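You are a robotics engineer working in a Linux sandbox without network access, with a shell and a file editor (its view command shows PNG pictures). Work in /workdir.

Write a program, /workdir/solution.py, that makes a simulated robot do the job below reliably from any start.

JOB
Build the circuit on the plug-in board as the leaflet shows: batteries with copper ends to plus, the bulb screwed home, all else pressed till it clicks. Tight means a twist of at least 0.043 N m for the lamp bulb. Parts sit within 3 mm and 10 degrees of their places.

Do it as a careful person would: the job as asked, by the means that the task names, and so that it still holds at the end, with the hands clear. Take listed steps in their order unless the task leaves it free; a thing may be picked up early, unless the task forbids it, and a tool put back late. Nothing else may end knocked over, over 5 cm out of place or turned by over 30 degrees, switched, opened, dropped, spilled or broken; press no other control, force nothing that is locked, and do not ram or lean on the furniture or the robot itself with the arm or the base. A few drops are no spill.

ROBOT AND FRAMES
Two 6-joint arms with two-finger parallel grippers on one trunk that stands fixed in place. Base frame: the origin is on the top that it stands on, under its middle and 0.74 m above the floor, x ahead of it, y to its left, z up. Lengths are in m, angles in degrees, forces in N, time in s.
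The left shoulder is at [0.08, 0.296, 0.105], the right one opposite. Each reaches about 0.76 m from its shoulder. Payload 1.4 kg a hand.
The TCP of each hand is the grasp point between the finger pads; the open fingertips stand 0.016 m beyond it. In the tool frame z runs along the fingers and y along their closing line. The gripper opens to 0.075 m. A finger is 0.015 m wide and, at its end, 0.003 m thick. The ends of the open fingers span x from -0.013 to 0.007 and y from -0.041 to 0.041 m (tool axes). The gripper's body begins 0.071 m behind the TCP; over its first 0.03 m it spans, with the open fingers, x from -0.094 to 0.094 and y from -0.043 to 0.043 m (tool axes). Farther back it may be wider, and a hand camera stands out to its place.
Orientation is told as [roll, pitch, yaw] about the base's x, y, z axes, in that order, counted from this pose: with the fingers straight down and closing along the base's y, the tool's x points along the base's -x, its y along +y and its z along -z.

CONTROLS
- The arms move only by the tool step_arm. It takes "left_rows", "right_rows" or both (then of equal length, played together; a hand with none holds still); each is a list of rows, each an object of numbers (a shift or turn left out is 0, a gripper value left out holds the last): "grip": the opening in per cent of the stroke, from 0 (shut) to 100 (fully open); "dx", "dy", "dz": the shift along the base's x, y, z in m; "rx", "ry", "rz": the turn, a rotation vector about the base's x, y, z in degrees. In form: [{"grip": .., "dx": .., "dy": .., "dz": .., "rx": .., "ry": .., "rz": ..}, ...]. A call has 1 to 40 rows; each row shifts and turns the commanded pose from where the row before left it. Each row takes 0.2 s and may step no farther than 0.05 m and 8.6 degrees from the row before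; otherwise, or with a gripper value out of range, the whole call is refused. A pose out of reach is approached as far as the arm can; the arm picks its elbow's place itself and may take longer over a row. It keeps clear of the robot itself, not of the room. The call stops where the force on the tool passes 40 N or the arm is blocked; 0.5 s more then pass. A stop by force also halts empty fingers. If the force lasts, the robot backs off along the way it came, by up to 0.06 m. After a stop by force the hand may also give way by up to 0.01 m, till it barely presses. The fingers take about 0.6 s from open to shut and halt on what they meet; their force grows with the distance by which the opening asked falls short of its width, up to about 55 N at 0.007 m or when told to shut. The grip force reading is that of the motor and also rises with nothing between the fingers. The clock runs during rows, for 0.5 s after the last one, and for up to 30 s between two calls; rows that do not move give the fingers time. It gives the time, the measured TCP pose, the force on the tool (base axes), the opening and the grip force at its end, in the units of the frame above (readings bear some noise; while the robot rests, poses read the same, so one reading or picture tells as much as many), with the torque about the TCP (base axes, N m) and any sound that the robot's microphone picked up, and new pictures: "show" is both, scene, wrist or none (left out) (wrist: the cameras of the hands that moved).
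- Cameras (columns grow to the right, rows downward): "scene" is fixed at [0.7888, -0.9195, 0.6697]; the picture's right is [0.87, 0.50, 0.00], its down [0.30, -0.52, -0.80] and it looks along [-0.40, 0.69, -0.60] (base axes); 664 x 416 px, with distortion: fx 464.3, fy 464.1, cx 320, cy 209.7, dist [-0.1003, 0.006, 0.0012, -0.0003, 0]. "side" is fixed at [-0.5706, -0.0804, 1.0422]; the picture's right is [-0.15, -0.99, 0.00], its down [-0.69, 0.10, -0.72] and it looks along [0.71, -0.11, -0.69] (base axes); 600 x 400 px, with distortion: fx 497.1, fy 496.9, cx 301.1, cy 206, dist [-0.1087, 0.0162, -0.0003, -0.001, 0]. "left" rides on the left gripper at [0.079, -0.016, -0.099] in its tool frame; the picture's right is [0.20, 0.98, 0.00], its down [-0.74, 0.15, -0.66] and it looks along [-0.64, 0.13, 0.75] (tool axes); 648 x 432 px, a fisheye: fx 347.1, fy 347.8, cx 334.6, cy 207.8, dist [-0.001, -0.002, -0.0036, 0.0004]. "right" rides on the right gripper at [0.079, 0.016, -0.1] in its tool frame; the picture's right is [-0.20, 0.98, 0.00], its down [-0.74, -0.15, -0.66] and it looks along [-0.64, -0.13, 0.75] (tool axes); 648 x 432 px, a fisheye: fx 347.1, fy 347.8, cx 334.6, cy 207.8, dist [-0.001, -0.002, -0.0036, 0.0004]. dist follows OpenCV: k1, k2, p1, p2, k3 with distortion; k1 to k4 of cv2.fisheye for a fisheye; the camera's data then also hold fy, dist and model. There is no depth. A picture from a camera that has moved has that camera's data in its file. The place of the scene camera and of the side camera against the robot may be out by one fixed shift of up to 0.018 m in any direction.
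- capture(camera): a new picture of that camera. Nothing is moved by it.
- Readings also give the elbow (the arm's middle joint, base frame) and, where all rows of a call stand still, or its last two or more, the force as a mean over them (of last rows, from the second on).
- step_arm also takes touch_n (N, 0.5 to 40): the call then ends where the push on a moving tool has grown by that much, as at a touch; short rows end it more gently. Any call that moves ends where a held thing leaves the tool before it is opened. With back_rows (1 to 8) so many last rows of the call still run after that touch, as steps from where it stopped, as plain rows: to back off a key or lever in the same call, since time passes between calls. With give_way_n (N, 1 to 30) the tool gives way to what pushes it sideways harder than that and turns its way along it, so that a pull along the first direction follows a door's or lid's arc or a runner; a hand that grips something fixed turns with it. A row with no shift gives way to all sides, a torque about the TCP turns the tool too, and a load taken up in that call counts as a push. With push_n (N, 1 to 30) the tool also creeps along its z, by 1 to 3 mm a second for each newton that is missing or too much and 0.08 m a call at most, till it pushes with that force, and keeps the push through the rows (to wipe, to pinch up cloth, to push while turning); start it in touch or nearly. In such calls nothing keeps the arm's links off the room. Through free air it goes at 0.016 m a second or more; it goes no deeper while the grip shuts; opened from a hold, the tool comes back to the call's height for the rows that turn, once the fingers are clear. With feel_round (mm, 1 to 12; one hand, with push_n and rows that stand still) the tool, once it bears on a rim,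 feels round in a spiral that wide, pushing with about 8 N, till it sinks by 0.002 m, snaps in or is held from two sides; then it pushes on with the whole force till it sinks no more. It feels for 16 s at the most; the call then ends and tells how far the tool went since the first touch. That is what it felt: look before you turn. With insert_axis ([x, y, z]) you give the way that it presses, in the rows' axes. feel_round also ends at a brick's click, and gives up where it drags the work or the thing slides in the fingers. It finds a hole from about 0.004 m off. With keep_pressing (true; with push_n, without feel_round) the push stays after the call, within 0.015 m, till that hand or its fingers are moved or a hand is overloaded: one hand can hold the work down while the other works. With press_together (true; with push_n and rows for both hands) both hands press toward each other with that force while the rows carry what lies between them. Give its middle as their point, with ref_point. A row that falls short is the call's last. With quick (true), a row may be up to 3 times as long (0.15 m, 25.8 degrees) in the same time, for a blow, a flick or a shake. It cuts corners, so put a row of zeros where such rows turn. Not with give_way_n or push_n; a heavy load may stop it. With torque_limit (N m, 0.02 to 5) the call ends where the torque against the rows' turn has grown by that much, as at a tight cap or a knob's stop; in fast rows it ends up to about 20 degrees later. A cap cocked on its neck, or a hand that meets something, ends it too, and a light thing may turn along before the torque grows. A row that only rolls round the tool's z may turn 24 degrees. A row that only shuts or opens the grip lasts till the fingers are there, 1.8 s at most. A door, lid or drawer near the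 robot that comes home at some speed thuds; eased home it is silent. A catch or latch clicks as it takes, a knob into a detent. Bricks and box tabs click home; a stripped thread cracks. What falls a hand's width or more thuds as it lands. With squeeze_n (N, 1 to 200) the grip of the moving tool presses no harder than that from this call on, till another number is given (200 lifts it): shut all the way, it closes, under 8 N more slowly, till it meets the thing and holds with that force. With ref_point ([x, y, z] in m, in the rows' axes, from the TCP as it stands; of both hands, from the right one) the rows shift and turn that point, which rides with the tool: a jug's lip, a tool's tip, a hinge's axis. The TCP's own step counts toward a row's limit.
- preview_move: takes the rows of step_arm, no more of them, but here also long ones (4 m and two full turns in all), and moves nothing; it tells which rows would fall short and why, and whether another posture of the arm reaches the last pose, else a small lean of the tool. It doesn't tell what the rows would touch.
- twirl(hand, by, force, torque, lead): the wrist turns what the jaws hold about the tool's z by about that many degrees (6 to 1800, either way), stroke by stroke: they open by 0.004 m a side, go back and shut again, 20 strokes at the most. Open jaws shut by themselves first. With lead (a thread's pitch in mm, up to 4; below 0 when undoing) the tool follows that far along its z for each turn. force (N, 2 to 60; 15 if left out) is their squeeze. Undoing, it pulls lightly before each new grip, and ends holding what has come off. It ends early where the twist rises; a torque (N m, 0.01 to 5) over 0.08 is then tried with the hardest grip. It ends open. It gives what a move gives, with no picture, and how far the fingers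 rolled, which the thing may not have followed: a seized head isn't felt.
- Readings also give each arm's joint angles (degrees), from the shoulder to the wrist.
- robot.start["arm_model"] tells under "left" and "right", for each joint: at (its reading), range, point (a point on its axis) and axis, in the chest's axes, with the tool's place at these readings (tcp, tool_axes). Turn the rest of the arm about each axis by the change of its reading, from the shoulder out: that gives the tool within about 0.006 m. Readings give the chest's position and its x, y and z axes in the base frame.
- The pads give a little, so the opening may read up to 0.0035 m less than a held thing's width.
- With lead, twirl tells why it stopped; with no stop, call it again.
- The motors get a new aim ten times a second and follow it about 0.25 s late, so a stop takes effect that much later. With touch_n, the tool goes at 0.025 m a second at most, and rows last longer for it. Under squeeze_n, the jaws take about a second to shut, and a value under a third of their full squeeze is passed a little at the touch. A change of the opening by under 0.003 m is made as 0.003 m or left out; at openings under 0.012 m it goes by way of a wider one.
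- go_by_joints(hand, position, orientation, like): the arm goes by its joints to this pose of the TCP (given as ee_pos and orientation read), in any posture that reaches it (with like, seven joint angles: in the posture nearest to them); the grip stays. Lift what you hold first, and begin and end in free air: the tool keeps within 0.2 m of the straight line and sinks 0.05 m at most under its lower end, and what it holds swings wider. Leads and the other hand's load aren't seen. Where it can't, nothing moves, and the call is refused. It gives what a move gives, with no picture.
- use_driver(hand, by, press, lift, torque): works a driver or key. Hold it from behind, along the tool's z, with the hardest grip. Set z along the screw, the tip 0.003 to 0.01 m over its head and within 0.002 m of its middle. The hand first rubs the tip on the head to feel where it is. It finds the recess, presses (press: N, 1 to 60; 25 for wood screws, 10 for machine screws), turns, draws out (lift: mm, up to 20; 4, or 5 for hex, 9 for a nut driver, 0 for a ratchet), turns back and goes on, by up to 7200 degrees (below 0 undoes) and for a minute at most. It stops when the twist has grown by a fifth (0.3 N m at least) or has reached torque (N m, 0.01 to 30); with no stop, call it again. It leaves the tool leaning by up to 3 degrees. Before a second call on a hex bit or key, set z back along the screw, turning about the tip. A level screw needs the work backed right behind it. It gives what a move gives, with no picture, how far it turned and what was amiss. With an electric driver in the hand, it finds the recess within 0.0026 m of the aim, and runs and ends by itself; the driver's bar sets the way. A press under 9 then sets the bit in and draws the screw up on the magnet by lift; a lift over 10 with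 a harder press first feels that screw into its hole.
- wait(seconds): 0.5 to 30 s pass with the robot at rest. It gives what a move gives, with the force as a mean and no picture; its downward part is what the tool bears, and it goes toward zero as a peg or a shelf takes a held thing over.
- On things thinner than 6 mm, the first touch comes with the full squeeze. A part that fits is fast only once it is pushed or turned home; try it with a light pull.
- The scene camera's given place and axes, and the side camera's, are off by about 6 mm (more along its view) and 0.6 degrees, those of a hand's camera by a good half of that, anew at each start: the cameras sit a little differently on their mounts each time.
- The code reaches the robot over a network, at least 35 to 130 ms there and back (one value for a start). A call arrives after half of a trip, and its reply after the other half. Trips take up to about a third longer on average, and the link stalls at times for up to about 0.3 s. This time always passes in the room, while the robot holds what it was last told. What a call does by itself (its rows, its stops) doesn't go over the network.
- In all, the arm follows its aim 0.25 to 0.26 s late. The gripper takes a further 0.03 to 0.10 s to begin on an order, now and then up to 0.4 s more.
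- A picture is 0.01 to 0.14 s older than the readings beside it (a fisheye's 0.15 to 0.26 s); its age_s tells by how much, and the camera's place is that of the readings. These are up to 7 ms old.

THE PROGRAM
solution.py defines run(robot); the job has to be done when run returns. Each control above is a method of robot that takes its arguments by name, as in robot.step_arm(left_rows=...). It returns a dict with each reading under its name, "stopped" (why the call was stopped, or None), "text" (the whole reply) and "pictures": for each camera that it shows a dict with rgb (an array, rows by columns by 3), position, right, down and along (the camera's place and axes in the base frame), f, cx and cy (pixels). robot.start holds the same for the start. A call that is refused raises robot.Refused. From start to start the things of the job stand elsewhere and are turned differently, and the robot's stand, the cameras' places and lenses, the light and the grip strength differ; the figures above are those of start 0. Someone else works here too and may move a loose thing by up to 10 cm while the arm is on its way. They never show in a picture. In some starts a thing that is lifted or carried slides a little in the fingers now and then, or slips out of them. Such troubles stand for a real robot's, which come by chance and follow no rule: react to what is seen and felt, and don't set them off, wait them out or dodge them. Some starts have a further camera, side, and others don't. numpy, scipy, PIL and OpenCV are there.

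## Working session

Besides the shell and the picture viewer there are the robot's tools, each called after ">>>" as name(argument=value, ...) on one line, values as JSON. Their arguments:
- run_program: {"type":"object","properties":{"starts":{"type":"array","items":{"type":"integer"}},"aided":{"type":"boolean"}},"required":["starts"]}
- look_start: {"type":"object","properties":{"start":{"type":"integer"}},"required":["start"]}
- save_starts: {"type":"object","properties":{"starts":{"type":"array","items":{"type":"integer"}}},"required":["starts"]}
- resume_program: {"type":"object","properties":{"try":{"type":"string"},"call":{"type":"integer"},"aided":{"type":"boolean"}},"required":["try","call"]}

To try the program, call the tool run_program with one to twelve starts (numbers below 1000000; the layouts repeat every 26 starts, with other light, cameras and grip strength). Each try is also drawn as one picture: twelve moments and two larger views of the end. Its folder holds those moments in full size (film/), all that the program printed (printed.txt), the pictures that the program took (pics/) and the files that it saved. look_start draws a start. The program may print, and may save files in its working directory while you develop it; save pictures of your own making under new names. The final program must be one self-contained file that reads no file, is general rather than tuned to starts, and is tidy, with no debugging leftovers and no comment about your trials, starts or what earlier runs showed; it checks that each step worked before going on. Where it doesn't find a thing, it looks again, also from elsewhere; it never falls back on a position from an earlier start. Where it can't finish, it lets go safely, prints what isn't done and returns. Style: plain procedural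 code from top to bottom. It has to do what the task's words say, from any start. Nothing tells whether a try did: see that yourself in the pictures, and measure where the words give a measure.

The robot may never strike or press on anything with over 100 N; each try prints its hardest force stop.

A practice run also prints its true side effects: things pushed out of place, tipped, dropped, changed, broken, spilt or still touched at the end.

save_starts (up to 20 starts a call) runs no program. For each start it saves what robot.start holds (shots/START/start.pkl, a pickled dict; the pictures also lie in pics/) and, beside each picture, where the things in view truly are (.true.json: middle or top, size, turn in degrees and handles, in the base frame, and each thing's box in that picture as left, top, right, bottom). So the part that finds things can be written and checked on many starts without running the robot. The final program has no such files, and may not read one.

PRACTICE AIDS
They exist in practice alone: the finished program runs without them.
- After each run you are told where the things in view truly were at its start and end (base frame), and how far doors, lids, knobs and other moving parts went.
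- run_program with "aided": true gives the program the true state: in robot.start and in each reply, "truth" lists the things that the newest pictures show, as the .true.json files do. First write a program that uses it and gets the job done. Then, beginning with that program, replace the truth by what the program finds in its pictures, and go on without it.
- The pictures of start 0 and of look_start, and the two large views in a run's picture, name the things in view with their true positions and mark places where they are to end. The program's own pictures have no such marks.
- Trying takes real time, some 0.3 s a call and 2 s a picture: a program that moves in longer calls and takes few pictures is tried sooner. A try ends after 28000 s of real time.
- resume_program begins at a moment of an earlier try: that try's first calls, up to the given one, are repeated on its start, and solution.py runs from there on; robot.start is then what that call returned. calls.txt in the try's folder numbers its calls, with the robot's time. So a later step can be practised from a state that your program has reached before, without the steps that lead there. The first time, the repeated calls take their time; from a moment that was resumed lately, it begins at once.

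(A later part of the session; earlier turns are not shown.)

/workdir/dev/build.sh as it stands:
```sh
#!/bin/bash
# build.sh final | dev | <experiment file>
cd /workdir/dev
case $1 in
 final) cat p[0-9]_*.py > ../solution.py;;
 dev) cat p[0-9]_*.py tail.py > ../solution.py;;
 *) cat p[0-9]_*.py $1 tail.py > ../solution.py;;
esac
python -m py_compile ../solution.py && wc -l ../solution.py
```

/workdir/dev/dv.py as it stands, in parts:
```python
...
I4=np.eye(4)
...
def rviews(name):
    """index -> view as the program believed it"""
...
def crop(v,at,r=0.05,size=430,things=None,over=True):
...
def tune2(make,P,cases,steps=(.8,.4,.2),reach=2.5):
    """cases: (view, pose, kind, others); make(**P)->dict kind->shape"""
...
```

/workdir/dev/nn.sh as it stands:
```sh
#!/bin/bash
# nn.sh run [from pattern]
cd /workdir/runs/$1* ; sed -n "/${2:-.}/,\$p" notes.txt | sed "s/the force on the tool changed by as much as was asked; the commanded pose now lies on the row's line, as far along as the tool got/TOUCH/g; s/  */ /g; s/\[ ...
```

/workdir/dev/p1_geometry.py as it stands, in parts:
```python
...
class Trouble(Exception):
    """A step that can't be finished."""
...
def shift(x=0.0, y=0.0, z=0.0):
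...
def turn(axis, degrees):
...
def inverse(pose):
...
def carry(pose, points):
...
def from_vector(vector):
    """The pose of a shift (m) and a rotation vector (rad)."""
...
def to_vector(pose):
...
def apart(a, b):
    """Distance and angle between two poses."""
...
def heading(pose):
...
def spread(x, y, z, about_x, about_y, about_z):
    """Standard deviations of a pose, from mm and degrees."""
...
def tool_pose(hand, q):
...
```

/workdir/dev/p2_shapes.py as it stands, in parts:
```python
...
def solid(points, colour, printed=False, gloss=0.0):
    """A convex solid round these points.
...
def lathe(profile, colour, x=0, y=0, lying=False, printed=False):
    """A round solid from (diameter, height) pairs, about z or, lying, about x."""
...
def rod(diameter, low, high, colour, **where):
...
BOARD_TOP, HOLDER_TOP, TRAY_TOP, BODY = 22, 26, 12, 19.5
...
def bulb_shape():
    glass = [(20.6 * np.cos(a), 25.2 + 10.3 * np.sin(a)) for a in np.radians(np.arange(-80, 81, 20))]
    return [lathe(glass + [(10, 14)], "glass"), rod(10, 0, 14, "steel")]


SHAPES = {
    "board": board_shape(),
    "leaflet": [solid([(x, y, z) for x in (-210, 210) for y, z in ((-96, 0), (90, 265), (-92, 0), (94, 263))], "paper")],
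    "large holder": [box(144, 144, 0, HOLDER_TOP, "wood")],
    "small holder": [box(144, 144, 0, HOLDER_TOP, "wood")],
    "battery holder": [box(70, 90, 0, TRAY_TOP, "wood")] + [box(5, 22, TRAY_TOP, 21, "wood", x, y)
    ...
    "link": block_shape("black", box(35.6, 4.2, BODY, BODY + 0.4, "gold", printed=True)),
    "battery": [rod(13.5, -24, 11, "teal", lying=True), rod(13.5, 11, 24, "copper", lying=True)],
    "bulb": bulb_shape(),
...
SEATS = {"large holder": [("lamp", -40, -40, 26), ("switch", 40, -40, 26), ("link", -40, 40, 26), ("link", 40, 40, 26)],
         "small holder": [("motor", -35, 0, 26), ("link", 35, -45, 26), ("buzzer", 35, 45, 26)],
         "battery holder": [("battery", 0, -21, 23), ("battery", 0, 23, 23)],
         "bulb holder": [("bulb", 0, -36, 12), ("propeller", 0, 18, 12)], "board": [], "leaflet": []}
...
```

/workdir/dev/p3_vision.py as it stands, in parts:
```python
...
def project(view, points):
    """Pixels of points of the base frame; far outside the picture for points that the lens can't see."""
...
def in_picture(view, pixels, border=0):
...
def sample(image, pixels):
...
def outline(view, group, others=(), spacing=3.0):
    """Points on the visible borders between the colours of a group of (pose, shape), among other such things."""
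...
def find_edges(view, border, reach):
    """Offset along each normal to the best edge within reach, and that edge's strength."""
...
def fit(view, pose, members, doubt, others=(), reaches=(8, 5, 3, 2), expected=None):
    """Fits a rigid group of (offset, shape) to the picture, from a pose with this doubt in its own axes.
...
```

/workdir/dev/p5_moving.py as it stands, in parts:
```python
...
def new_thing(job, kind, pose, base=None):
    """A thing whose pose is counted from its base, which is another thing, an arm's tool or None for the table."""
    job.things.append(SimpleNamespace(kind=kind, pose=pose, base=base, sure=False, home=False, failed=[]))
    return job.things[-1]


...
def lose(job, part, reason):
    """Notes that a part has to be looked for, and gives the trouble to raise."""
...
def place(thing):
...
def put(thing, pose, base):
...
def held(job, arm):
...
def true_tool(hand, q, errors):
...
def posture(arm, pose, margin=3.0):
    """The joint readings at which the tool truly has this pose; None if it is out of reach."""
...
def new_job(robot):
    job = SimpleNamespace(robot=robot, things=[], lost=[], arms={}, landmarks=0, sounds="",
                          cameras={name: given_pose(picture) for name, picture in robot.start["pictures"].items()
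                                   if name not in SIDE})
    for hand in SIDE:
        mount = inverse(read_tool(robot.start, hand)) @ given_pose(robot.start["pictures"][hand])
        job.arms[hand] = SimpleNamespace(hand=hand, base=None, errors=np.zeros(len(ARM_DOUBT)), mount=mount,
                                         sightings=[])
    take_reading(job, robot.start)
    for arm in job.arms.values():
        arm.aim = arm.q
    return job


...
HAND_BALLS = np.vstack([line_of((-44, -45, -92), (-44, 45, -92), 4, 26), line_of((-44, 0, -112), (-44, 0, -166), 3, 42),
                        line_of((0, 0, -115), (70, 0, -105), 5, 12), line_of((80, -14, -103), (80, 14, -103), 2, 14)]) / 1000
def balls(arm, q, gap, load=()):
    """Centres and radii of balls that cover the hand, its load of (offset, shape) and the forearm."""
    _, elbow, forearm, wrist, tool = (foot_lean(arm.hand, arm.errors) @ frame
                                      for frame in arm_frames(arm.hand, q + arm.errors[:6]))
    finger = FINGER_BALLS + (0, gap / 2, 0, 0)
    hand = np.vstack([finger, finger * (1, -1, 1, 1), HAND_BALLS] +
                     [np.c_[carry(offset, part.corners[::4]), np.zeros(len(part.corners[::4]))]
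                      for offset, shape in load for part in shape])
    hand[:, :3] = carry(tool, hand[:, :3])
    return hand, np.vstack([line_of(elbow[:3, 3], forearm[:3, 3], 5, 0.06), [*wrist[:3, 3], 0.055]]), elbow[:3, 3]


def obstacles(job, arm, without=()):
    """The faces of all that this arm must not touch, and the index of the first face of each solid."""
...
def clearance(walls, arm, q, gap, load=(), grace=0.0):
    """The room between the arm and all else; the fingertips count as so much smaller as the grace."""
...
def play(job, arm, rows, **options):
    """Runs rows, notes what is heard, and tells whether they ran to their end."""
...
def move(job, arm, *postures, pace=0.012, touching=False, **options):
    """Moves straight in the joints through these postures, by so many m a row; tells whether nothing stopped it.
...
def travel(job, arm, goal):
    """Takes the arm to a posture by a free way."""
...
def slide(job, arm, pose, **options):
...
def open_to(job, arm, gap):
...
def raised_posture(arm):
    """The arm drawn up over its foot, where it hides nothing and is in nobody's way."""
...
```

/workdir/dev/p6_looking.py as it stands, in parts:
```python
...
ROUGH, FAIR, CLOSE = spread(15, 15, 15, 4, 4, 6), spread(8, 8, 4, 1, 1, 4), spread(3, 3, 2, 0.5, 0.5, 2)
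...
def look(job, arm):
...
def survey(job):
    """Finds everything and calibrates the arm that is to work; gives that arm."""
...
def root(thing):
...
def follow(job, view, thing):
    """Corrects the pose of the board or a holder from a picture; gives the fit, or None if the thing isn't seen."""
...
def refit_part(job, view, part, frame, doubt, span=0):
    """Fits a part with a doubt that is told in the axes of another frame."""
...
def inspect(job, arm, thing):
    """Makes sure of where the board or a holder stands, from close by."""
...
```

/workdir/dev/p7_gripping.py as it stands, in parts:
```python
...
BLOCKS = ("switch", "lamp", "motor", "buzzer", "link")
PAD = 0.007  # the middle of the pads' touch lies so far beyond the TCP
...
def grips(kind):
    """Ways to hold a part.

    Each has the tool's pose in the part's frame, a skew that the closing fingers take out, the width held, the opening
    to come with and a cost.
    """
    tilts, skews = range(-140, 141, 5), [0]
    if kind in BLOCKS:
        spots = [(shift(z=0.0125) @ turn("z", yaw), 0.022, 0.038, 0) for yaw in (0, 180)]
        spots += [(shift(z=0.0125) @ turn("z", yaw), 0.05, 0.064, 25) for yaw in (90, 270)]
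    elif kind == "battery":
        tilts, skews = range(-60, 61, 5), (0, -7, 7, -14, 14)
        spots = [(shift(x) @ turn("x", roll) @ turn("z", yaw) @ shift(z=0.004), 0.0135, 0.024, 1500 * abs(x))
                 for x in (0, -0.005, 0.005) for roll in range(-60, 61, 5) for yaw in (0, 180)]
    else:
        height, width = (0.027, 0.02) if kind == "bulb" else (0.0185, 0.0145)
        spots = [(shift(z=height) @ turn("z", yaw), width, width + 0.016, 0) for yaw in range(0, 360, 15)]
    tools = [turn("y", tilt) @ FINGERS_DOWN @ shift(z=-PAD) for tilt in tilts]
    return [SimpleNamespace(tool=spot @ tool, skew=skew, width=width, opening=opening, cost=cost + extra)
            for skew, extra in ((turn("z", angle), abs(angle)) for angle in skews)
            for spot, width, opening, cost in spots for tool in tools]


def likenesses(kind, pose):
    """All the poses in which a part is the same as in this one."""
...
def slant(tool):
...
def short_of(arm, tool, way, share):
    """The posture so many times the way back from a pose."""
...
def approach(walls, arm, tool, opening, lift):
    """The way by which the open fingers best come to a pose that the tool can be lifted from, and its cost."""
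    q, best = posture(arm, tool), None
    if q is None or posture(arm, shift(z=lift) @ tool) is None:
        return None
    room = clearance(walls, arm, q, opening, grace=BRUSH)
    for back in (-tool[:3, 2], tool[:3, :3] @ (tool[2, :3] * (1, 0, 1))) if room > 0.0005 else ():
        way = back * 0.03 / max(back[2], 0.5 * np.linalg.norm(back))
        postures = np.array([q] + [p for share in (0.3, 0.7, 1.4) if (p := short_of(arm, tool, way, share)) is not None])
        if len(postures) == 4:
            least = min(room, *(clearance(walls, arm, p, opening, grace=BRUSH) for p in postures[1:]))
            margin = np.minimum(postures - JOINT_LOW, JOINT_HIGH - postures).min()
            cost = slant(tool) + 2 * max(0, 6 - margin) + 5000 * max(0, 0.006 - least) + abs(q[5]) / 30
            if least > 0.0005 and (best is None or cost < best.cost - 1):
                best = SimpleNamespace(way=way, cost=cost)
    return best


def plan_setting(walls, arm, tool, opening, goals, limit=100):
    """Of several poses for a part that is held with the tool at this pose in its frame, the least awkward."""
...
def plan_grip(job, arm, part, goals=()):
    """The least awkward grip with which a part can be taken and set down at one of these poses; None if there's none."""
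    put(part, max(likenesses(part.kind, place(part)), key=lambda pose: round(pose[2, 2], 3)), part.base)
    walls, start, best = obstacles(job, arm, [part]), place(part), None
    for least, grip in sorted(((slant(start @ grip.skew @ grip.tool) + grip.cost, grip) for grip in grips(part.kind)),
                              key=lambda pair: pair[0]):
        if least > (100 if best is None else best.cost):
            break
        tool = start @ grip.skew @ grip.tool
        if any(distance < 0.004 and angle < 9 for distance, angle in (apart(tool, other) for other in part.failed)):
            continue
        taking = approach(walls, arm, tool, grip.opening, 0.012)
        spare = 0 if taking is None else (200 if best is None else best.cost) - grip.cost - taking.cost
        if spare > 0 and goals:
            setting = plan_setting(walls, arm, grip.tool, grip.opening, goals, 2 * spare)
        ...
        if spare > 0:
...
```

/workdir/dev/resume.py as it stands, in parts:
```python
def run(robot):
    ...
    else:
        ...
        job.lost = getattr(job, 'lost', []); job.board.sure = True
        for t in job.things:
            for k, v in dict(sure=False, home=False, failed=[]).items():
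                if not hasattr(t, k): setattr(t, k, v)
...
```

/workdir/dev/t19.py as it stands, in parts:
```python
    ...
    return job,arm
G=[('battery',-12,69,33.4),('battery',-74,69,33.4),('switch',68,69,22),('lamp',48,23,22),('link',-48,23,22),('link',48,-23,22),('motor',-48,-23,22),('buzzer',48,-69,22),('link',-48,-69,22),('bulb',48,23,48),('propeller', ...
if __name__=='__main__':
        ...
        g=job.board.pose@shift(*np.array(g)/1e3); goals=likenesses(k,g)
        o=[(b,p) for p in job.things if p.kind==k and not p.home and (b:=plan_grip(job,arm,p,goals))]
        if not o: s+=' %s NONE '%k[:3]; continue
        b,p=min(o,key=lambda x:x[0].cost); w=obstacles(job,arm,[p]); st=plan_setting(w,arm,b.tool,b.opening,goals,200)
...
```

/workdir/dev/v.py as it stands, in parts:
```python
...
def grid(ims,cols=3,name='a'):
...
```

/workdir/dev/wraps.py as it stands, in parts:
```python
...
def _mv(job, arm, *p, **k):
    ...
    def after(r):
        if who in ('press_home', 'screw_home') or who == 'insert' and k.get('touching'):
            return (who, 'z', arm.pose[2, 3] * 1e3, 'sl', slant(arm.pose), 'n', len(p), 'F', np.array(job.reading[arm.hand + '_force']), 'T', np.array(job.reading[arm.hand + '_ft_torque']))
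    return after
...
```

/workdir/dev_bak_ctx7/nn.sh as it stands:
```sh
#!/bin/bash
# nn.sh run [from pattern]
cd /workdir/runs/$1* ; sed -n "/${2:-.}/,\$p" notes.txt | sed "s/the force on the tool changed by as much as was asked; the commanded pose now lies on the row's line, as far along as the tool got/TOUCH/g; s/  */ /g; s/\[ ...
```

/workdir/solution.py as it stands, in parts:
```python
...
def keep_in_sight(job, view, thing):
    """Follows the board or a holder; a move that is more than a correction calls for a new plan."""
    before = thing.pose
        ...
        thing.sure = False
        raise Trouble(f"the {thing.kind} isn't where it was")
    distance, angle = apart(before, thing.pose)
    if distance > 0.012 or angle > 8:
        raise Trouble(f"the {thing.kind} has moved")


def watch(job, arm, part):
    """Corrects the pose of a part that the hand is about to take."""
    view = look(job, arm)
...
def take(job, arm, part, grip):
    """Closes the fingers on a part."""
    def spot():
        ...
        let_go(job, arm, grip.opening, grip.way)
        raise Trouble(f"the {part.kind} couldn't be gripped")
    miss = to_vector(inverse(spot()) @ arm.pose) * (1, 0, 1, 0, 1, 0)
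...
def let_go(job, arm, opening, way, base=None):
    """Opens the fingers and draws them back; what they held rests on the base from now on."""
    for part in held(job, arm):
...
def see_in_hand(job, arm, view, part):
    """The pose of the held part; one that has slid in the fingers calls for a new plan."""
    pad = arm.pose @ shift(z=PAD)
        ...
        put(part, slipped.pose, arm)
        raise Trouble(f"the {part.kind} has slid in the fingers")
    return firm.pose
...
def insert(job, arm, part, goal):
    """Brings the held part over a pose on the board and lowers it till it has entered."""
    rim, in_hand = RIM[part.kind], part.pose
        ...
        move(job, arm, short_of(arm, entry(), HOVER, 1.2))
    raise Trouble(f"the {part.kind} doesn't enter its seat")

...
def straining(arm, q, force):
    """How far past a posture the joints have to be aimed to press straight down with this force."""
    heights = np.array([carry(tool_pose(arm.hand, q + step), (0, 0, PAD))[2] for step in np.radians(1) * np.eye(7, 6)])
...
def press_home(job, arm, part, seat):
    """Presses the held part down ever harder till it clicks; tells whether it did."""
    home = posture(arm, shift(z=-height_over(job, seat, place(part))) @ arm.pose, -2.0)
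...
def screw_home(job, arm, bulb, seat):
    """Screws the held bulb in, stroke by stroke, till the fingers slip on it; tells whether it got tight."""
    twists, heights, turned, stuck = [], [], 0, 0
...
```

```bash
cd /workdir/dev; python - <<'EOF'
import re
def sub(f,a,b,n=1):
    s=open(f).read(); assert s.count(a)>=1,(f,a); open(f,'w').write(s.replace(a,b) if n==0 else s.replace(a,b,n))
sub('p2_shapes.py','''    glass = [(20.6 * np.cos(a), 25.2 + 10.3 * np.sin(a)) for a in np.radians(np.arange(-80, 81, 20))]
    return [lathe(glass + [(10, 14)], "glass"), rod(10, 0, 14, "steel")]''',
'''    glass = [(9.3, 12), (18, 20), (20.4, 25.3), (19.8, 29), (17.2, 32), (12.4, 34.6), (4, 36)]
    return [lathe(glass, "glass"), lathe([(4, 0.5), (9.7, 3), (9.7, 12)], "steel")]''')
sub('p2_shapes.py','[rod(13.5, -24, 11, "teal", lying=True), rod(13.5, 11, 24, "copper", lying=True)]','[rod(13.8, -24.3, 11, "teal", lying=True), rod(13.8, 11, 24.3, "copper", lying=True)]')
sub('p5_moving.py','''sure=False, home=False, failed=[]))''','''sure=False, seated=False, home=False, failed=[]))''')
sub('p5_moving.py','''                                         sightings=[])''','''                                         sightings=[], slack=0.0)''')
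sub('p5_moving.py','''finger * (1, -1, 1, 1), HAND_BALLS] +''','''finger * (1, -1, 1, 1), HAND_BALLS - (0, 0, 0, arm.slack)] +''')
sub('p7_gripping.py','posture(arm, shift(z=lift) @ tool) is None','posture(arm, shift(z=lift) @ tool, 0.0) is None')
sub('p7_gripping.py','abs(angle)) for angle in skews','3 * abs(angle)) for angle in skews')
sub('p7_gripping.py','if least > (100 if best is None else best.cost):','if least > (120 if best is None else best.cost):')
EOF
cat > p8_handling.py <<'EOF'


# ---------------------------------------------------------------- taking a part and setting it down

FIRM, SLIPPED = spread(0.7, 1, 0.7, 0.1, 0.15, 0.1), spread(5, 1.5, 5, 0.3, 12, 0.3)
LYING, SEATED = spread(4, 4, 2, 3, 3, 6), spread(0.5, 0.5, 2.5, 0.5, 0.5, 1)
RIM = {"battery": 0.013, "bulb": 0.010, "propeller": 0.009, **dict.fromkeys(BLOCKS, 0.012)}  # first touch over the seat
SQUEEZE = {"bulb": 13}
HOVER = np.array([0, 0, 0.018])
TRIALS = np.array([(0, 0), (0, 0), (0, 0), (1.3, 0), (-1.3, 0), (0, 1.3), (0, -1.3), (2.4, 0), (-2.4, 0)]) / 1000


def keep_in_sight(job, view, thing):
    """Follows the board or a holder; a move that is more than a correction calls for a new plan."""
    before = thing.pose
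    if not follow(job, view, thing):
        thing.sure = False
        raise Trouble(f"the {thing.kind} isn't where it was")
    distance, angle = apart(before, thing.pose)
    if distance > 0.012 or angle > 8:
        raise Trouble(f"the {thing.kind} has moved")


def watch(job, arm, part):
    """Corrects the pose of a part that the hand is about to take."""
    view = look(job, arm)
    if part.base is not None:
        keep_in_sight(job, view, root(part))
    fixed = part.base is not None and part.base is not job.board and part.kind != "battery"
    found = refit_part(job, view, part, shift(*place(part)[:3, 3]), SEATED if part.seated else CLOSE if fixed else LYING)
    if found.count > 25 and found.share < 0.3 or found.count > 60 and found.colour < 0.15:
        raise lose(job, part, "isn't where it was")
    if not fixed and found.share > 0.45:
        put(part, found.pose, part.base)


def take(job, arm, part, grip):
    """Closes the fingers on a part."""
    def spot():
        return place(part) @ grip.skew @ grip.tool

    open_to(job, arm, grip.opening)
    part.failed.append(spot())
    travel(job, arm, short_of(arm, spot(), grip.way, 1.4))
    part.failed.pop()
    watch(job, arm, part)
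    move(job, arm, short_of(arm, spot(), grip.way, 0.7))
    watch(job, arm, part)
    move(job, arm, short_of(arm, spot(), grip.way, 0.35), short_of(arm, spot(), grip.way, 0))
    if apart(spot(), arm.pose)[0] > 0.0025:
        slide(job, arm, spot())
    if apart(spot(), arm.pose)[0] < 0.01:
        play(job, arm, [{"grip": 0}, {}], squeeze_n=SQUEEZE.get(part.kind, 200))
        root(part).sure &= heading(grip.skew) == 0
    if abs(arm.gap - grip.width + 0.001) > 0.003:
        part.failed.append(spot())
        part.sure = root(part).sure = False
        let_go(job, arm, grip.opening, grip.way)
        raise Trouble(f"the {part.kind} couldn't be gripped")
    miss = to_vector(inverse(spot()) @ arm.pose) * (1, 0, 1, 0, 1, 0)
    part.pose, part.base, part.grip, arm.aim = inverse(grip.tool @ from_vector(miss)), arm, grip, arm.q


def let_go(job, arm, opening, way, base=None):
    """Opens the fingers and draws them back; what they held rests on the base from now on."""
    for part in held(job, arm):
        put(part, place(part), base)
    open_to(job, arm, opening)
    arm.aim = arm.q
    postures = [q for share in (0.4, 0.8, 1.2) if (q := posture(arm, shift(*(way * share)) @ arm.pose, -2.0)) is not None]
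    move(job, arm, *postures or [arm.q - (0, 4, 0, 0, 0, 0)])


def leave_in_seat(job, arm, part, seat):
    height = 0 if part.home else height_over(job, seat, place(part))
    pose = min(likenesses(part.kind, shift(z=height) @ seat), key=lambda pose: apart(job.board.pose @ pose, place(part))[1])
    part.pose, part.base = pose, job.board
    let_go(job, arm, part.grip.opening, part.grip.way)


def lift(job, arm):
    postures = [q for height in (0.012, 0.024, 0.036) if (q := posture(arm, shift(z=height) @ arm.pose, -2.0)) is not None]
    last = postures[-1] if postures else arm.q
    move(job, arm, *postures, last - (0, 3 - len(postures), 0, 0, 0, 0))


def see_in_hand(job, arm, view, part):
    """The pose of the held part; one that has slid in the fingers calls for a new plan."""
    def support(found):
        return found.share ** 2 * found.count

    pad, known = arm.pose @ shift(z=PAD), part.pose
    firm, slipped = (refit_part(job, view, part, pad, doubt) for doubt in (FIRM, SLIPPED))
    for angle in range(-45, 46, 15) if firm.share < 0.5 else ():
        part.pose = shift(z=PAD) @ turn("y", angle) @ shift(z=-PAD) @ known
        slipped = max(slipped, refit_part(job, view, part, pad, SLIPPED, span=30), key=support)
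    part.pose = known
    distance, angle = apart(place(part), slipped.pose)
    if (distance > 0.004 or angle > 6) and slipped.share > 0.45 and support(slipped) > 1.5 * support(firm) + 5:
        put(part, slipped.pose, arm)
        raise Trouble(f"the {part.kind} has slid in the fingers")
    return firm.pose


def height_over(job, seat, pose):
    return (inverse(job.board.pose) @ pose)[2, 3] - seat[2, 3]


def insert(job, arm, part, goal):
    """Brings the held part over a pose on the board and lowers it till it has entered."""
    rim, in_hand, aside = RIM[part.kind], part.pose, (0, 0)

    def entry():
        return shift(*aside) @ job.board.pose @ shift(z=rim) @ goal @ inverse(in_hand)

    def sight():
        view = look(job, arm)
        keep_in_sight(job, view, job.board)
        return view, see_in_hand(job, arm, view, part)

    travel(job, arm, short_of(arm, entry(), HOVER, 1.4))
    in_hand = inverse(arm.pose) @ sight()[1]
    for trial in TRIALS:
        aside = turn("z", heading(arm.pose))[:2, :2] @ trial
        move(job, arm, short_of(arm, entry(), HOVER, 0.6))
        in_hand = inverse(arm.pose) @ sight()[1]
        for share in (0.35, 0.15):
            move(job, arm, short_of(arm, entry(), HOVER, share))
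        job.sounds = ""
        move(job, arm, short_of(arm, entry(), HOVER, 0), posture(arm, shift(z=-0.009) @ entry(), -2.0), pace=0.004,
             touching=True)
        if height_over(job, goal, arm.pose @ in_hand) < rim - 0.003:
            part.pose, part.seated = in_hand, True
            return
        view, seen = sight()
        line = seen[:3, 3] - view.pose[:3, 3]
        if line[2] < -0.4 * np.linalg.norm(line):
            seen = shift(*(line * np.clip((rim - height_over(job, goal, seen)) / line[2], -0.04, 0.04))) @ seen
        put(part, seen, arm)
        in_hand = part.pose
        move(job, arm, short_of(arm, entry(), HOVER, 1.2))
    raise Trouble(f"the {part.kind} doesn't enter its seat")


# ---------------------------------------------------------------- pressing and screwing home

STIFFNESS = np.array([80, 80, 80, 10, 10, 10])  # of the joints, in N m per rad
NOTCH = 7  # degrees between the postures of a stroke


def straining(arm, q, force):
    """How far past a posture the joints have to be aimed to press straight down with this force."""
    heights = np.array([carry(tool_pose(arm.hand, q + step), (0, 0, PAD))[2] for step in np.radians(1) * np.eye(7, 6)])
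    return np.degrees(force * (heights[6] - heights[:6]) / np.radians(np.radians(1)) / STIFFNESS)


def press_home(job, arm, part, seat):
    """Presses the held part down ever harder till it clicks; tells whether it did."""
    home = posture(arm, shift(z=-height_over(job, seat, place(part))) @ arm.pose, -2.0)
    for force in (14, 22, 29, 35):
        if "snap" in job.sounds or home is None:
            break
        if not move(job, arm, home + straining(arm, home, force), pace=0.02, touching=True):
            break
    slide(job, arm, shift(z=0.001) @ true_tool(arm.hand, arm.q if home is None else home, arm.errors), pace=0.03)
    return "snap" in job.sounds


def stroke(job, arm, bulb, tool, way, sink=0.0):
    """Postures that turn the tool round the bulb's axis as far as it can go, left (1) or right (-1)."""
    walls, axis, postures = obstacles(job, arm, [bulb]), job.board.pose @ shift(*carry(inverse(job.board.pose), place(bulb)[:3, 3])), []
    for angle in range(0, 240, NOTCH):
        q = posture(arm, axis @ turn("z", way * angle) @ shift(z=-sink * (1 + angle / 800)) @ inverse(axis) @ tool, 0.0)
        if q is None or angle and (abs(q - postures[-1]).max() > 15 or clearance(walls, arm, q, bulb.grip.opening) < 0.002):
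            break
        postures.append(q)
    return postures


def turning_grip(job, arm, bulb):
    """The upright grip on the seated bulb from which the longest stroke can be made."""
    walls, plans = obstacles(job, arm, [bulb]), []
    for grip in grips("bulb"):
        tool = place(bulb) @ grip.tool
        if slant(tool) < 3 and (taking := approach(walls, arm, tool, grip.opening, 0.012)):
            grip.way, grip.cost = taking.way, -len(stroke(job, arm, bulb, tool, -1))
            plans.append(grip)
    if not plans:
        raise Trouble("the bulb can't be gripped from above")
    return min(plans, key=lambda grip: grip.cost)


def screw_home(job, arm, bulb, seat):
    """Screws the held bulb in, stroke by stroke, till the fingers slip on it; tells whether it got tight."""
    twists, heights, turned, stuck = [], [], 0, 0
    for _ in range(14):
        heights.append(height_over(job, seat, place(bulb)))
        postures = stroke(job, arm, bulb, arm.pose, -1, 0.003)
        move(job, arm, *postures, touching=True)
        turned += NOTCH * len(postures)
        twists.append(job.reading[arm.hand + "_ft_torque"][2])
        resists = twists[-1] > min(twists) + 0.06 or len(heights) > 2 and heights[-1] > heights[-3] - 0.0009
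        stuck = stuck + 1 if resists and heights[-1] < 0.0015 else 0
        if stuck >= 2 and turned > 1300:
            return True
        leave_in_seat(job, arm, bulb, seat)
        take(job, arm, bulb, turning_grip(job, arm, bulb))
    return False
EOF
cat > p9_job.py <<'EOF'


# ---------------------------------------------------------------- the job

# The leaflet's steps, each with the part's place on the board and its height over the board's top when home (mm).
STEPS = [("battery", -12, 69, 11.4), ("battery", -74, 69, 11.4), ("switch", 68, 69, 0), ("lamp", 48, 23, 0),
         ("link", -48, 23, 0), ("link", 48, -23, 0), ("motor", -48, -23, 0), ("buzzer", 48, -69, 0), ("link", -48, -69, 0),
         ("bulb", 48, 23, 21), ("propeller", -48, -23, 47)]


def fetch(job, arm, kind, seat):
    """Takes the part of this kind that is easiest to get to its seat."""
    parts = [thing for thing in job.things if thing.kind == kind and not thing.home]
    parts = [part for part in parts if part.seated] or parts
    for stand in [root(part) for part in parts]:
        if not stand.sure and stand.kind in SEATS:
            inspect(job, arm, stand)
    goals = likenesses(kind, job.board.pose @ seat)
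    for arm.slack in (0.0, 0.004, 0.009):
        plans = [(grip, part) for part in parts if (grip := plan_grip(job, arm, part, goals))]
        if plans:
            break
    else:
        raise Trouble(f"no {kind} can be gripped")
    grip, part = min(plans, key=lambda plan: plan[0].cost)
    take(job, arm, part, grip)
    part.regripped = part.seated
    if not part.seated:
        lift(job, arm)
    return part


def advance(job, arm, kind, seat):
    """Takes a part as far toward its seat as one grip allows; tells whether it is home."""
    part = held(job, arm)[0] if held(job, arm) else fetch(job, arm, kind, seat)
    arm.slack = 0.0
    if not job.board.sure:
        inspect(job, arm, job.board)
    if not part.seated:
        goals = likenesses(kind, job.board.pose @ seat)
        setting = plan_setting(obstacles(job, arm), arm, inverse(part.pose), part.grip.opening, goals, 200)
        if setting is None:
            raise Trouble(f"the {kind} can't be brought to its seat")
        part.grip.way = setting.way
        insert(job, arm, part, inverse(job.board.pose) @ setting.goal)
    if kind == "bulb":
        part.home = screw_home(job, arm, part, seat)
    elif slant(arm.pose) < 18 or part.regripped:
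        part.home = press_home(job, arm, part, seat)
    else:
        slide(job, arm, arm.pose)
    leave_in_seat(job, arm, part, seat)
    return part.home


def install(job, arm, kind, seat):
    for _ in range(10):
        try:
            if advance(job, arm, kind, seat):
                return
        except Trouble as trouble:
            print(f"{trouble}; trying again")
    raise Trouble(f"the {kind} isn't home")


def run(robot):
    job = new_job(robot)
    arm = survey(job)
    job.board.sure = True
    for kind, x, y, z in STEPS:
        install(job, arm, kind, shift(x / 1000, y / 1000, (BOARD_TOP + z) / 1000))
    travel(job, arm, raised_posture(arm))
EOF
python - <<'EOF'
s=open('/workdir/dev/resume.py').read()
s=s.replace("dict(sure=False, home=False, failed=[])","dict(sure=False, home=False, seated=False, failed=[])").replace("        for t in job.things:","        for a in job.arms.values(): a.slack = 0.\n        for t in job.things:")
open('/workdir/dev/resume.py','w').write(s)
s=open('/workdir/dev/t19.py').read()
s=s.replace("        o=[(b,p) for p in job.things if p.kind==k and not p.home and (b:=plan_grip(job,arm,p,goals))]\n","        for arm.slack in (0,.004,.009):\n            o=[(b,p) for p in job.things if p.kind==k and not p.home and (b:=plan_grip(job,arm,p,goals))]\n            if o: break\n        if arm.slack: s+=' SLACK%.0f'%(arm.slack*1e3)\n")
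open('/workdir/dev/t19.py','w').write(s)
EOF
echo "020_start0/cp_step9.pkl 10" > resume.txt; ./build.sh resume.py; (python t19.py 0 > /tmp/a0 2>&1 & python t19.py 1 > /tmp/a1 2>&1; wait); cat /tmp/a0 /tmp/a1 | sort -n | cut -c1-200
```

```text
1585 ../solution.py
 0 bat 29/25 s  0 c 48 bat 36/30 s  0 c 62 swi 15/15  lam  5/ 5  lin  0/ 0  lin 15/15  mot  0/ 0  buz  0/ 0  lin 30/30  bul  0/ 0  pro  0/ 0  5s
 1 bat 51/50 s  0 c 95 bat 55/55 s  0 c 98 swi 10/10  lam  0/ 0  lin  0/ 0  lin 10/10  mot  0/ 0  buz  0/ 0  lin 20/20  bul  0/ 0  pro  0/ 0  8s
 2 bat 57/55 s  0 c125 SLACK9 bat 57/45 s  7 c137 swi 15/15  lam  5/ 5  lin  0/ 0  lin 15/15  mot  0/ 0  buz  0/ 0  lin 30/30  bul  0/ 0  pro  0/ 0  13s
 3 bat 42/35 s  0 c 75 bat 45/30 s  0 c 91 swi 15/15  lam  5/ 5  lin  0/ 0  lin 10/10  mot  0/ 0  buz  0/ 0  lin 25/25  bul  0/ 0  pro  0/ 0  7s
 4 bat 46/45 s -7 c 94 bat 48/41 s  0 c100 swi 10/10  lam  0/ 0  lin  0/ 0  lin  5/ 5  mot  0/ 0  buz  0/ 0  lin 20/20  bul  5/ 5  pro  0/ 0  9s
 5 bat 54/40 s  0 c110 bat 48/45 s-14 c136 swi 20/20  lam 10/10  lin  0/ 0  lin 10/10  mot  5/ 5  buz  0/ 0  lin 25/25  bul  0/ 0  pro  0/ 0  9s
 6 bat 48/40 s  0 c 90 bat 52/45 s  0 c 96 swi 10/10  lam  0/ 0  lin  0/ 0  lin  5/ 5  mot  0/ 0  buz  0/ 0  lin 20/20  bul  0/ 0  pro  0/ 0  9s
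 7 bat 40/40 s  0 c 61 bat 41/40 s  0 c 64 swi  5/ 5  lam  0/ 0  lin  0/ 0  lin  0/ 0  mot  0/ 0  buz  0/ 0  lin 15/15  bul  0/ 0  pro  0/ 0  5s
 8 bat 21/16 s  0 c 32 bat 25/21 s  0 c 40 swi 10/10  lam  0/ 0  lin  0/ 0  lin  5/ 5  mot  0/ 0  buz  0/ 0  lin 20/20  bul  0/ 0  pro  0/ 0  3s
 9 bat 50/50 s  0 c 83 bat 52/45 s  0 c 94 swi 15/15  lam  5/ 5  lin  0/ 0  lin 10/10  mot  0/ 0  buz  0/ 0  lin 25/25  bul  0/ 0  pro  0/ 0  9s
10 bat 31/10 s  0 c 54 bat 41/10 s  0 c 70 swi 10/10  lam  0/ 0  lin  0/ 0  lin  5/ 5  mot  0/ 0  buz  0/ 0  lin 20/20  bul  0/ 0  pro 15/15  6s
11 bat 52/45 s  0 c 94 bat 57/45 s  0 c106 swi 10/10  lam  0/ 0  lin  0/ 0  lin 10/10  mot  0/ 0  buz  0/ 0  lin 25/25  bul  5/ 5  pro  0/ 0  9s
12 bat 36/30 s  0 c 61 bat 42/35 s  0 c 75 swi 20/20  lam  5/ 5  lin  0/ 0  lin 10/10  mot  0/ 0  buz  0/ 0  lin 25/25  bul  0/ 0  pro  0/ 0  6s
13 bat  0/ 0 s  0 c  5 bat  0/ 0 s  0 c  7 swi 20/20  lam  0/ 0  lin  0/ 0  lin  0/ 0  mot  5/ 5  buz  0/ 0  lin  0/ 0L bul 25/25  pro 30/30  2s
14 bat  5/ 5 s  0 c 10 bat 10/ 0 s  0 c 13 swi  0/ 0  lam  0/ 0  lin  0/ 0  lin  0/ 0  mot  0/ 0  buz  0/ 0  lin  0/ 0  bul  0/ 0  pro  0/ 0  3s
15 bat 36/30 s  0 c 61 bat 41/30 s  0 c 76 swi 15/15  lam  0/ 0  lin  0/ 0  lin  5/ 5  mot  0/ 0  buz  0/ 0  lin 15/15  bul  0/ 0  pro  0/ 0  6s
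16 bat  0/ 0 s  0 c  4 bat  0/ 0 s  0 c  4 swi  0/ 0  lam  0/ 0  lin  0/ 0  lin  0/ 0  mot 25/25  buz 15/15  lin 10/10  bul 45/45  pro 45/45  1s
17 bat 50/50 s  0 c 78 bat 57/40 s  0 c113 swi 10/10  lam  0/ 0  lin  0/ 0  lin  5/ 5  mot  0/ 0  buz  0/ 0  lin 15/15  bul  0/ 0  pro  0/ 0  9s
18 bat 41/10 s  0 c 70 bat 56/11 s  0 c 93 swi 10/10  lam  0/ 0  lin  0/ 0  lin  5/ 5  mot  0/ 0  buz  0/ 0  lin 15/15  bul  0/ 0  pro  0/ 0  7s
19 bat  5/ 5 s  0 c  9 bat  5/ 5 s  0 c  9 swi 25/25  lam 15/15  lin  0/ 0  lin 30/30  mot  0/ 0  buz  0/ 0  lin 45/45  bul  0/ 0  pro  0/ 0  2s
20 bat 52/45 s  0 c 93 bat 57/45 s  0 c105 swi 15/15  lam  0/ 0  lin  0/ 0  lin  5/ 5  mot  0/ 0  buz  0/ 0  lin 20/20  bul  0/ 0  pro  0/ 0  9s
21 bat 33/30 s  0 c 54 bat 36/35 s  0 c 56 swi 15/15  lam  5/ 5  lin  0/ 0  lin 10/10  mot 15/15  buz  0/ 0  lin 25/25  bul  0/ 0  pro  0/ 0  4s
22 bat  0/ 0 s  0 c  2 bat 10/10 s  0 c 21 swi  0/ 0  lam  0/ 0  lin  0/ 0  lin  0/ 0  mot 20/20  buz 10/10  lin  5/ 5  bul 40/40  pro 40/40  2s
23 bat 25/21 s  0 c 40 bat 31/30 s  0 c 49 swi 10/10  lam  0/ 0  lin  0/ 0  lin  5/ 5  mot  0/ 0  buz  0/ 0  lin 20/20  bul  0/ 0  pro  0/ 0  5s
24 bat 56/50 s  7 c130 bat 54/40 s-14 c152 swi 20/20  lam  5/ 5  lin  0/ 0  lin 15/15  mot  0/ 0  buz  0/ 0  lin 30/30  bul  0/ 0  pro  0/ 0  8s
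25 bat 38/30 s  0 c 69 bat 45/35 s  0 c 82 swi 15/15  lam  0/ 0  lin  0/ 0  lin 10/10  mot  0/ 0  buz  0/ 0  lin 25/25  bul  0/ 0  pro  0/ 0  9s
```

>>> resume_program(try="020_start0", call=283)

```text
start 0: the program ran to its end; ended at 588 s after 76 calls; force stops 0; side effects: none; picture: runs/023_start0/film.png
truly, at the start (base frame, m): circuit board middle [0.374, -0.196, 0.02], turned -59.0 degrees; battery middle [0.623, -0.493, 0.023], turned -63.0 degrees; battery middle [0.663, -0.473, 0.023], turned -63.0 degrees; switch block middle [0.552, -0.417, 0.035], turned -45.0 degrees; link block middle [0.142, -0.126, 0.03], turned -47.0 degrees; lamp block middle [0.495, -0.36, 0.036], turned -45.0 degrees; motor block middle [0.127, -0.044, 0.048], turned -47.0 degrees; link block middle [0.552, -0.304, 0.03], turned -45.0 degrees; link block middle [0.609, -0.36, 0.03], turned -45.0 degrees; buzzer block middle [0.208, -0.064, 0.035], turned -47.0 degrees; lamp bulb middle [0.212, 0.105, 0.03], turned -38.0 degrees; toy propeller middle [0.249, 0.145, 0.023], turned -38.0 degrees; bulb holder middle [0.234, 0.133, 0.011], turned -38.0 degrees; leaflet middle [0.618, -0.042, 0.133], turned -37.0 degrees; small block holder middle [0.151, -0.07, 0.013], turned -47.0 degrees
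truly, at the end (base frame, m): circuit board middle [0.374, -0.197, 0.02], turned -59.0 degrees; battery middle [0.427, -0.15, 0.034], turned -59.0 degrees; battery middle [0.394, -0.097, 0.033], turned -59.0 degrees; switch block middle [0.468, -0.219, 0.031], turned -59.0 degrees; link block middle [0.369, -0.144, 0.026], turned 121.0 degrees; lamp block middle [0.419, -0.226, 0.032], turned -59.0 degrees; motor block middle [0.33, -0.168, 0.044], turned -59.0 degrees; link block middle [0.379, -0.25, 0.026], turned -58.0 degrees; link block middle [0.29, -0.191, 0.026], turned -58.0 degrees; buzzer block middle [0.34, -0.273, 0.031], turned 121.0 degrees; lamp bulb middle [0.419, -0.226, 0.06], turned 153.0 degrees; toy propeller middle [0.249, 0.145, 0.023], turned -38.0 degrees; bulb holder middle [0.234, 0.133, 0.011], turned -38.0 degrees; small block holder middle [0.151, -0.07, 0.013], turned -47.0 degrees; leaflet middle [0.618, -0.042, 0.133], turned -37.0 degrees
the propeller isn't where it was; trying again
no propeller can be gripped; trying again
no propeller can be gripped; trying again
no propeller can be gripped; trying again
no propeller can be gripped; trying again
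no propeller can be gripped; trying again
no propeller can be gripped; trying again
no propeller can be gripped; trying again
no propeller can be gripped; trying again
no propeller can be gripped; trying again
Traceback (most recent call last):
  File "solution.py", line 1577, in run
    try: _run(_Proxy(robot))
         ~~~~^^^^^^^^^^^^^^^
  File "solution.py", line 1518, in run
    install(job, arm, kind, shift(x / 1000, y / 1000, (BOARD_TOP + z) / 1000))
    ~~~~~~~^^^^^^^^^^^^^^^^^^^^^^^^^^^^^^^^^^^^^^^^^^^^^^^^^^^^^^^^^^^^^^^^^^^
  File "<string>", line 6, in w
  File "solution.py", line 1492, in install
    raise Trouble(f"the {kind} isn't home")
<run_path>.Trouble: the propeller isn't home

calls 77 pics 16 real 258 cpu 13
```

```bash
cd /workdir/dev; ./nn.sh 023 . 150 | grep -v "follow board" | head -60; cat > t38.py <<'EOF'
from dv import *
V=rviews('023_start0'); ks=sorted(V); ims=[]
for i in (ks[-1],):
    v=V[i]; T=[T for k,T,b in v.before if k=='propeller'][0]; ims.append(crop(v,carry(T,(0,0,.01)),r=.05,things=v.before,size=330))
for i in (ks[6],ks[8],ks[-3]):
    v=V[i]; T=[T for k,T,b in v.after if k=='bulb'][0]; ims.append(crop(v,carry(T,(0,0,.01)),r=.035,size=330))
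grid(ims,4)
EOF
python t38.py
```

```text
0 t406 checkpoint step9
2 t410 follow bulb holder [0.83 -0.13 0.75 0.57 -0.2 -0.35] 0.9 209 0.99 z -1.89
2 t410 learn bulb holder [243.84 129.83 -1.89] -39.36 share 0.9 209 col 0.99 [0. 0.82 1.18 0.01 3. -5.09]
2 t410 plan_grip bulb slant 0.42 skew 0.0 cost 3.32 w 20.0 way [0.19 0.11 30. ]
5 t416 follow bulb holder [-0.16 -2.73 2.07 0.82 -0.44 0.01] 0.86 393 0.99 z 0.9
5 t416 refit_part bulb [1.08 -0.9 2.04 -0.02 -0.01 0.08] 1.0 56 0.99
7 t417 follow bulb holder [0.31 -0.01 0.06 0.4 -0.38 -0.2 ] 0.8 437 0.99 z 0.97
7 t417 refit_part bulb [1.38 -1.02 2.01 -0. -0.03 -0.03] 0.96 73 0.98
10 t422 take bulb gap 18.8 miss [-0.06 0. 0.63 0. -0.08 -0. ]
13 t429 refit_part bulb F [1.02 -0.34 0.54 -0. 0.01 0. ] 0.43 54 0.97
13 t429 refit_part bulb S [2.76 -0.09 -1.95 -0.03 0.36 0. ] 0.53 55 0.97
15 t431 refit_part bulb F [1.12 -0.58 0.58 0. 0.01 0. ] 0.6 55 0.98
15 t431 refit_part bulb S [3.17 -0.25 -2.15 -0.02 1.06 -0. ] 0.66 61 0.96
18 t435 move insert z 82.37 sl 0.4 n 2 F [-5. -2. -2.7] T [0.05 0.04 -0.04]
18 t435 insert bulb slant 0.4 [0.49 1.19 4.41 0.27 0.03 0.08] F [-5. -2. -2.7]
19 t440 move screw_home z 80.13 sl 1.1 n 20 F [1.4 -0.1 -0.3] T [0.04 -0.03 0.05]
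24 t451 refit_part bulb [0.01 0.03 1.73 -0.04 0. -0.01] 0.83 54 1.0
26 t453 refit_part bulb [0.09 -0.02 0.43 -0.02 0.04 0. ] 0.75 64 1.0
28 t457 take bulb gap 18.4 miss [-0.06 0. 1.23 0. -0.28 -0. ]
29 t464 move screw_home z 79.16 sl 0.32 n 35 F [0.7 -0.5 1.6] T [-0.05 0.03 0.05]
34 t476 refit_part bulb [0.04 -0. -0.06 -0.01 -0. -0.01] 0.78 55 1.0
36 t478 refit_part bulb [0.05 0.04 0.28 -0.01 0. -0.02] 0.73 62 1.0
38 t482 take bulb gap 18.8 miss [-0.03 -0. 1.27 0. -0.29 0. ]
39 t489 move screw_home z 78.24 sl 0.44 n 35 F [3.7 0.6 0.2] T [-0.08 -0.04 0.04]
44 t501 refit_part bulb [0.04 -0.07 0.5 0. 0. 0.01] 0.82 55 1.0
46 t503 refit_part bulb [0.05 0.01 -0.11 -0.03 0.05 0.01] 0.6 62 1.0
48 t506 take bulb gap 18.8 miss [-0.98 0. 0.92 -0. -0.03 -0. ]
49 t514 move screw_home z 77.72 sl 0.56 n 35 F [2.1 0. 0.9] T [-0.04 -0.06 -0.01]
54 t526 refit_part bulb [0.09 -0.08 0.29 0.01 0.03 0.01] 0.85 53 1.0
56 t527 refit_part bulb [0.06 0.01 -0.11 -0.02 0.04 -0.01] 0.61 61 1.0
58 t531 take bulb gap 18.4 miss [-1.82 0. -1.2 -0. -0.08 0. ]
59 t539 move screw_home z 78.78 sl 0.29 n 35 F [1.4 -0.3 2.7] T [-0.07 0.12 0.06]
64 t550 refit_part bulb [0.13 -0.08 0.3 -0. 0.04 0.02] 0.87 55 1.0
66 t552 refit_part bulb [-0.06 0.05 -0.36 -0.03 -0.02 -0.02] 0.76 62 1.0
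69 t557 take bulb gap 19.0 miss [-0.54 0. 1.75 0. -0.29 0. ]
70 t565 move screw_home z 73.82 sl 0.65 n 35 F [1.1 1.1 1.8] T [-0.05 -0.02 0.1 ]
70 t565 screw_home True
72 t568 advance True
72 t568 install bulb DONE
72 t568 checkpoint step10
72 t568 plan_grip propeller slant 1.07 skew 0.0 cost 6.39 w 14.5 way [-0.55 -0.11 30. ]
76 t588 follow bulb holder [-0.82 0.04 -0.68 -0.32 0.14 0.21] 0.7 282 0.98 z 0.28
76 t588 refit_part propeller [0.5 -0.05 0.28 0.05 0.05 0.26] 0.29 129 1.0
76 t588 take Trouble: the propeller isn't where it was
76 t588 advance Trouble: the propeller isn't where it was
76 t588 advance Trouble: no propeller can be gripped
76 t588 advance Trouble: no propeller can be gripped
76 t588 advance Trouble: no propeller can be gripped
76 t588 advance Trouble: no propeller can be gripped
76 t588 advance Trouble: no propeller can be gripped
76 t588 advance Trouble: no propeller can be gripped
76 t588 advance Trouble: no propeller can be gripped
76 t588 advance Trouble: no propeller can be gripped
76 t588 advance Trouble: no propeller can be gripped
76 t588 install Trouble: the propeller isn't home
76 t588 checkpoint fail
```

View /workdir/v/a.jpg

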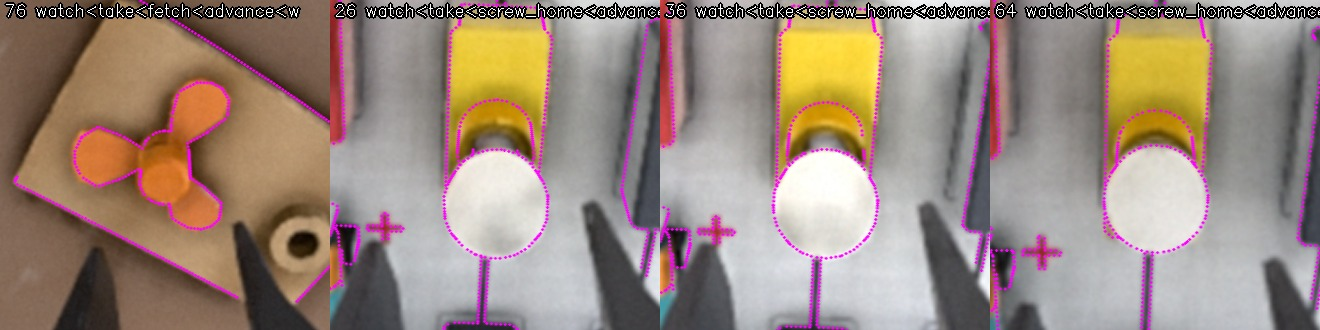

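```bash
cd /workdir/dev; cat > t39.py <<'EOF'
from dv import *
def mk(**P):
    rim=[(P['x0'],P['y0']),(P['x1'],P['y1']),(P['x2'],P['y2']),(P['x3'],P['y3']),(P['x4'],P['y4'])]
    blade=[(x,s*y,z+P['p']/10*s*y) for x,y in rim for s in (-1,1) for z in (P['z']-.5,P['z']+.5)]
    return [rod(P['d'],0,P['h'],'orange')]+[solid(carry(turn('z',a),blade),'orange') for a in (0,120,240)]
P=dict(x0=6,y0=2,x1=13.5,y1=6.2,x2=21,y2=8.8,x3=26,y3=5.7,x4=28,y4=1.8,p=3,z=5,d=14.5,h=21.2)
cases=[]
for run in ('022_start0','023_start0'):
  for i,v in rviews(run).items():
    T=[T for kk,T,b in v.before if kk=='propeller'][0]
    if np.linalg.norm(T[:3,3]-v.pose[:3,3])>.23 or not in_picture(v,project(v,T[:3,3]),30): continue
    H0=[T for kk,T,b in v.before if kk=='bulb holder'][0]; H=[T for kk,T,b in v.after if kk=='bulb holder'][0]; T=H@inverse(H0)@T
    oth=[(t,SHAPES[k]) for k,t,b in v.after if k!='propeller']
    r=fit(v,T,[(I4,mk(**P))],spread(2,2,.3,.1,.1,3),oth,(5,3,2))
    b=outline(v,[(r.pose,mk(**P))],oth); o,s=find_edges(v,b,3)
    inner=sample(v.rgb,b.pixels-4*b.normals); outer=sample(v.rgb,b.pixels+4*b.normals)
    print(run,i,'%.2f'%r.share,r.count,np.round(to_vector(inverse(T)@r.pose)*U,1),'str',np.round(np.percentile(s,[25,50,75]),2),'off',np.round(np.percentile(o,[25,50,75]),2),np.median(inner,0).round(),np.median(outer,0).round())
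    cases.append((v,r.pose,'p',oth))
P=tune2(lambda **P:{'p':mk(**P)},P,cases)
EOF
python t39.py
```

```text
022_start0 5 0.53 62 [-0.3 -1.6 -0.1 -0.   0.  -1.6] str [0.48 0.53 0.62] off [-0.46  0.22  1.27] [186. 107.  37.] [124.  99.  77.]
022_start0 8 0.73 90 [-1.2 -2.  -0.1 -0.  -0.   1.1] str [0.3  0.4  0.57] off [-0.2   0.25  0.71] [135.  74.  15.] [94. 71. 47.]
022_start0 11 0.67 81 [-0.  -0.2  0.   0.   0.  -1.3] str [0.36 0.48 0.57] off [-0.59  0.03  1.07] [165.  93.  34.] [126.  98.  65.]
022_start0 14 0.55 143 [-1.2 -1.2 -0.  -0.  -0.  -0. ] str [0.28 0.37 0.51] off [-0.26  0.39  0.99] [152.  83.  26.] [94. 64. 31.]
023_start0 5 0.65 124 [0.5 0.2 0.  0.  0.  0.3] str [0.28 0.34 0.39] off [-0.07  0.37  0.92] [217. 119.  43.] [132.  93.  57.]
023_start0 7 0.65 137 [0.6 0.3 0.  0.  0.  0.2] str [0.32 0.38 0.44] off [-0.34  0.14  0.92] [208. 112.  39.] [126.  91.  56.]
023_start0 76 0.30 128 [ 0.3  0.2  0.  -0.   0.  -0.3] str [0.18 0.25 0.32] off [-0.3   0.38  1.15] [213. 118.  54.] [123.  89.  55.]
start 1.196
1.023 {'x0': 2.8, 'y0': 2.2, 'x1': 14.3, 'y1': 6.2, 'x2': 20.8, 'y2': 8.6, 'x3': 26.4, 'y3': 6.5, 'x4': 28.2, 'y4': 3.2, 'p': 3, 'z': 5, 'd': 14.7, 'h': 22.0}
```

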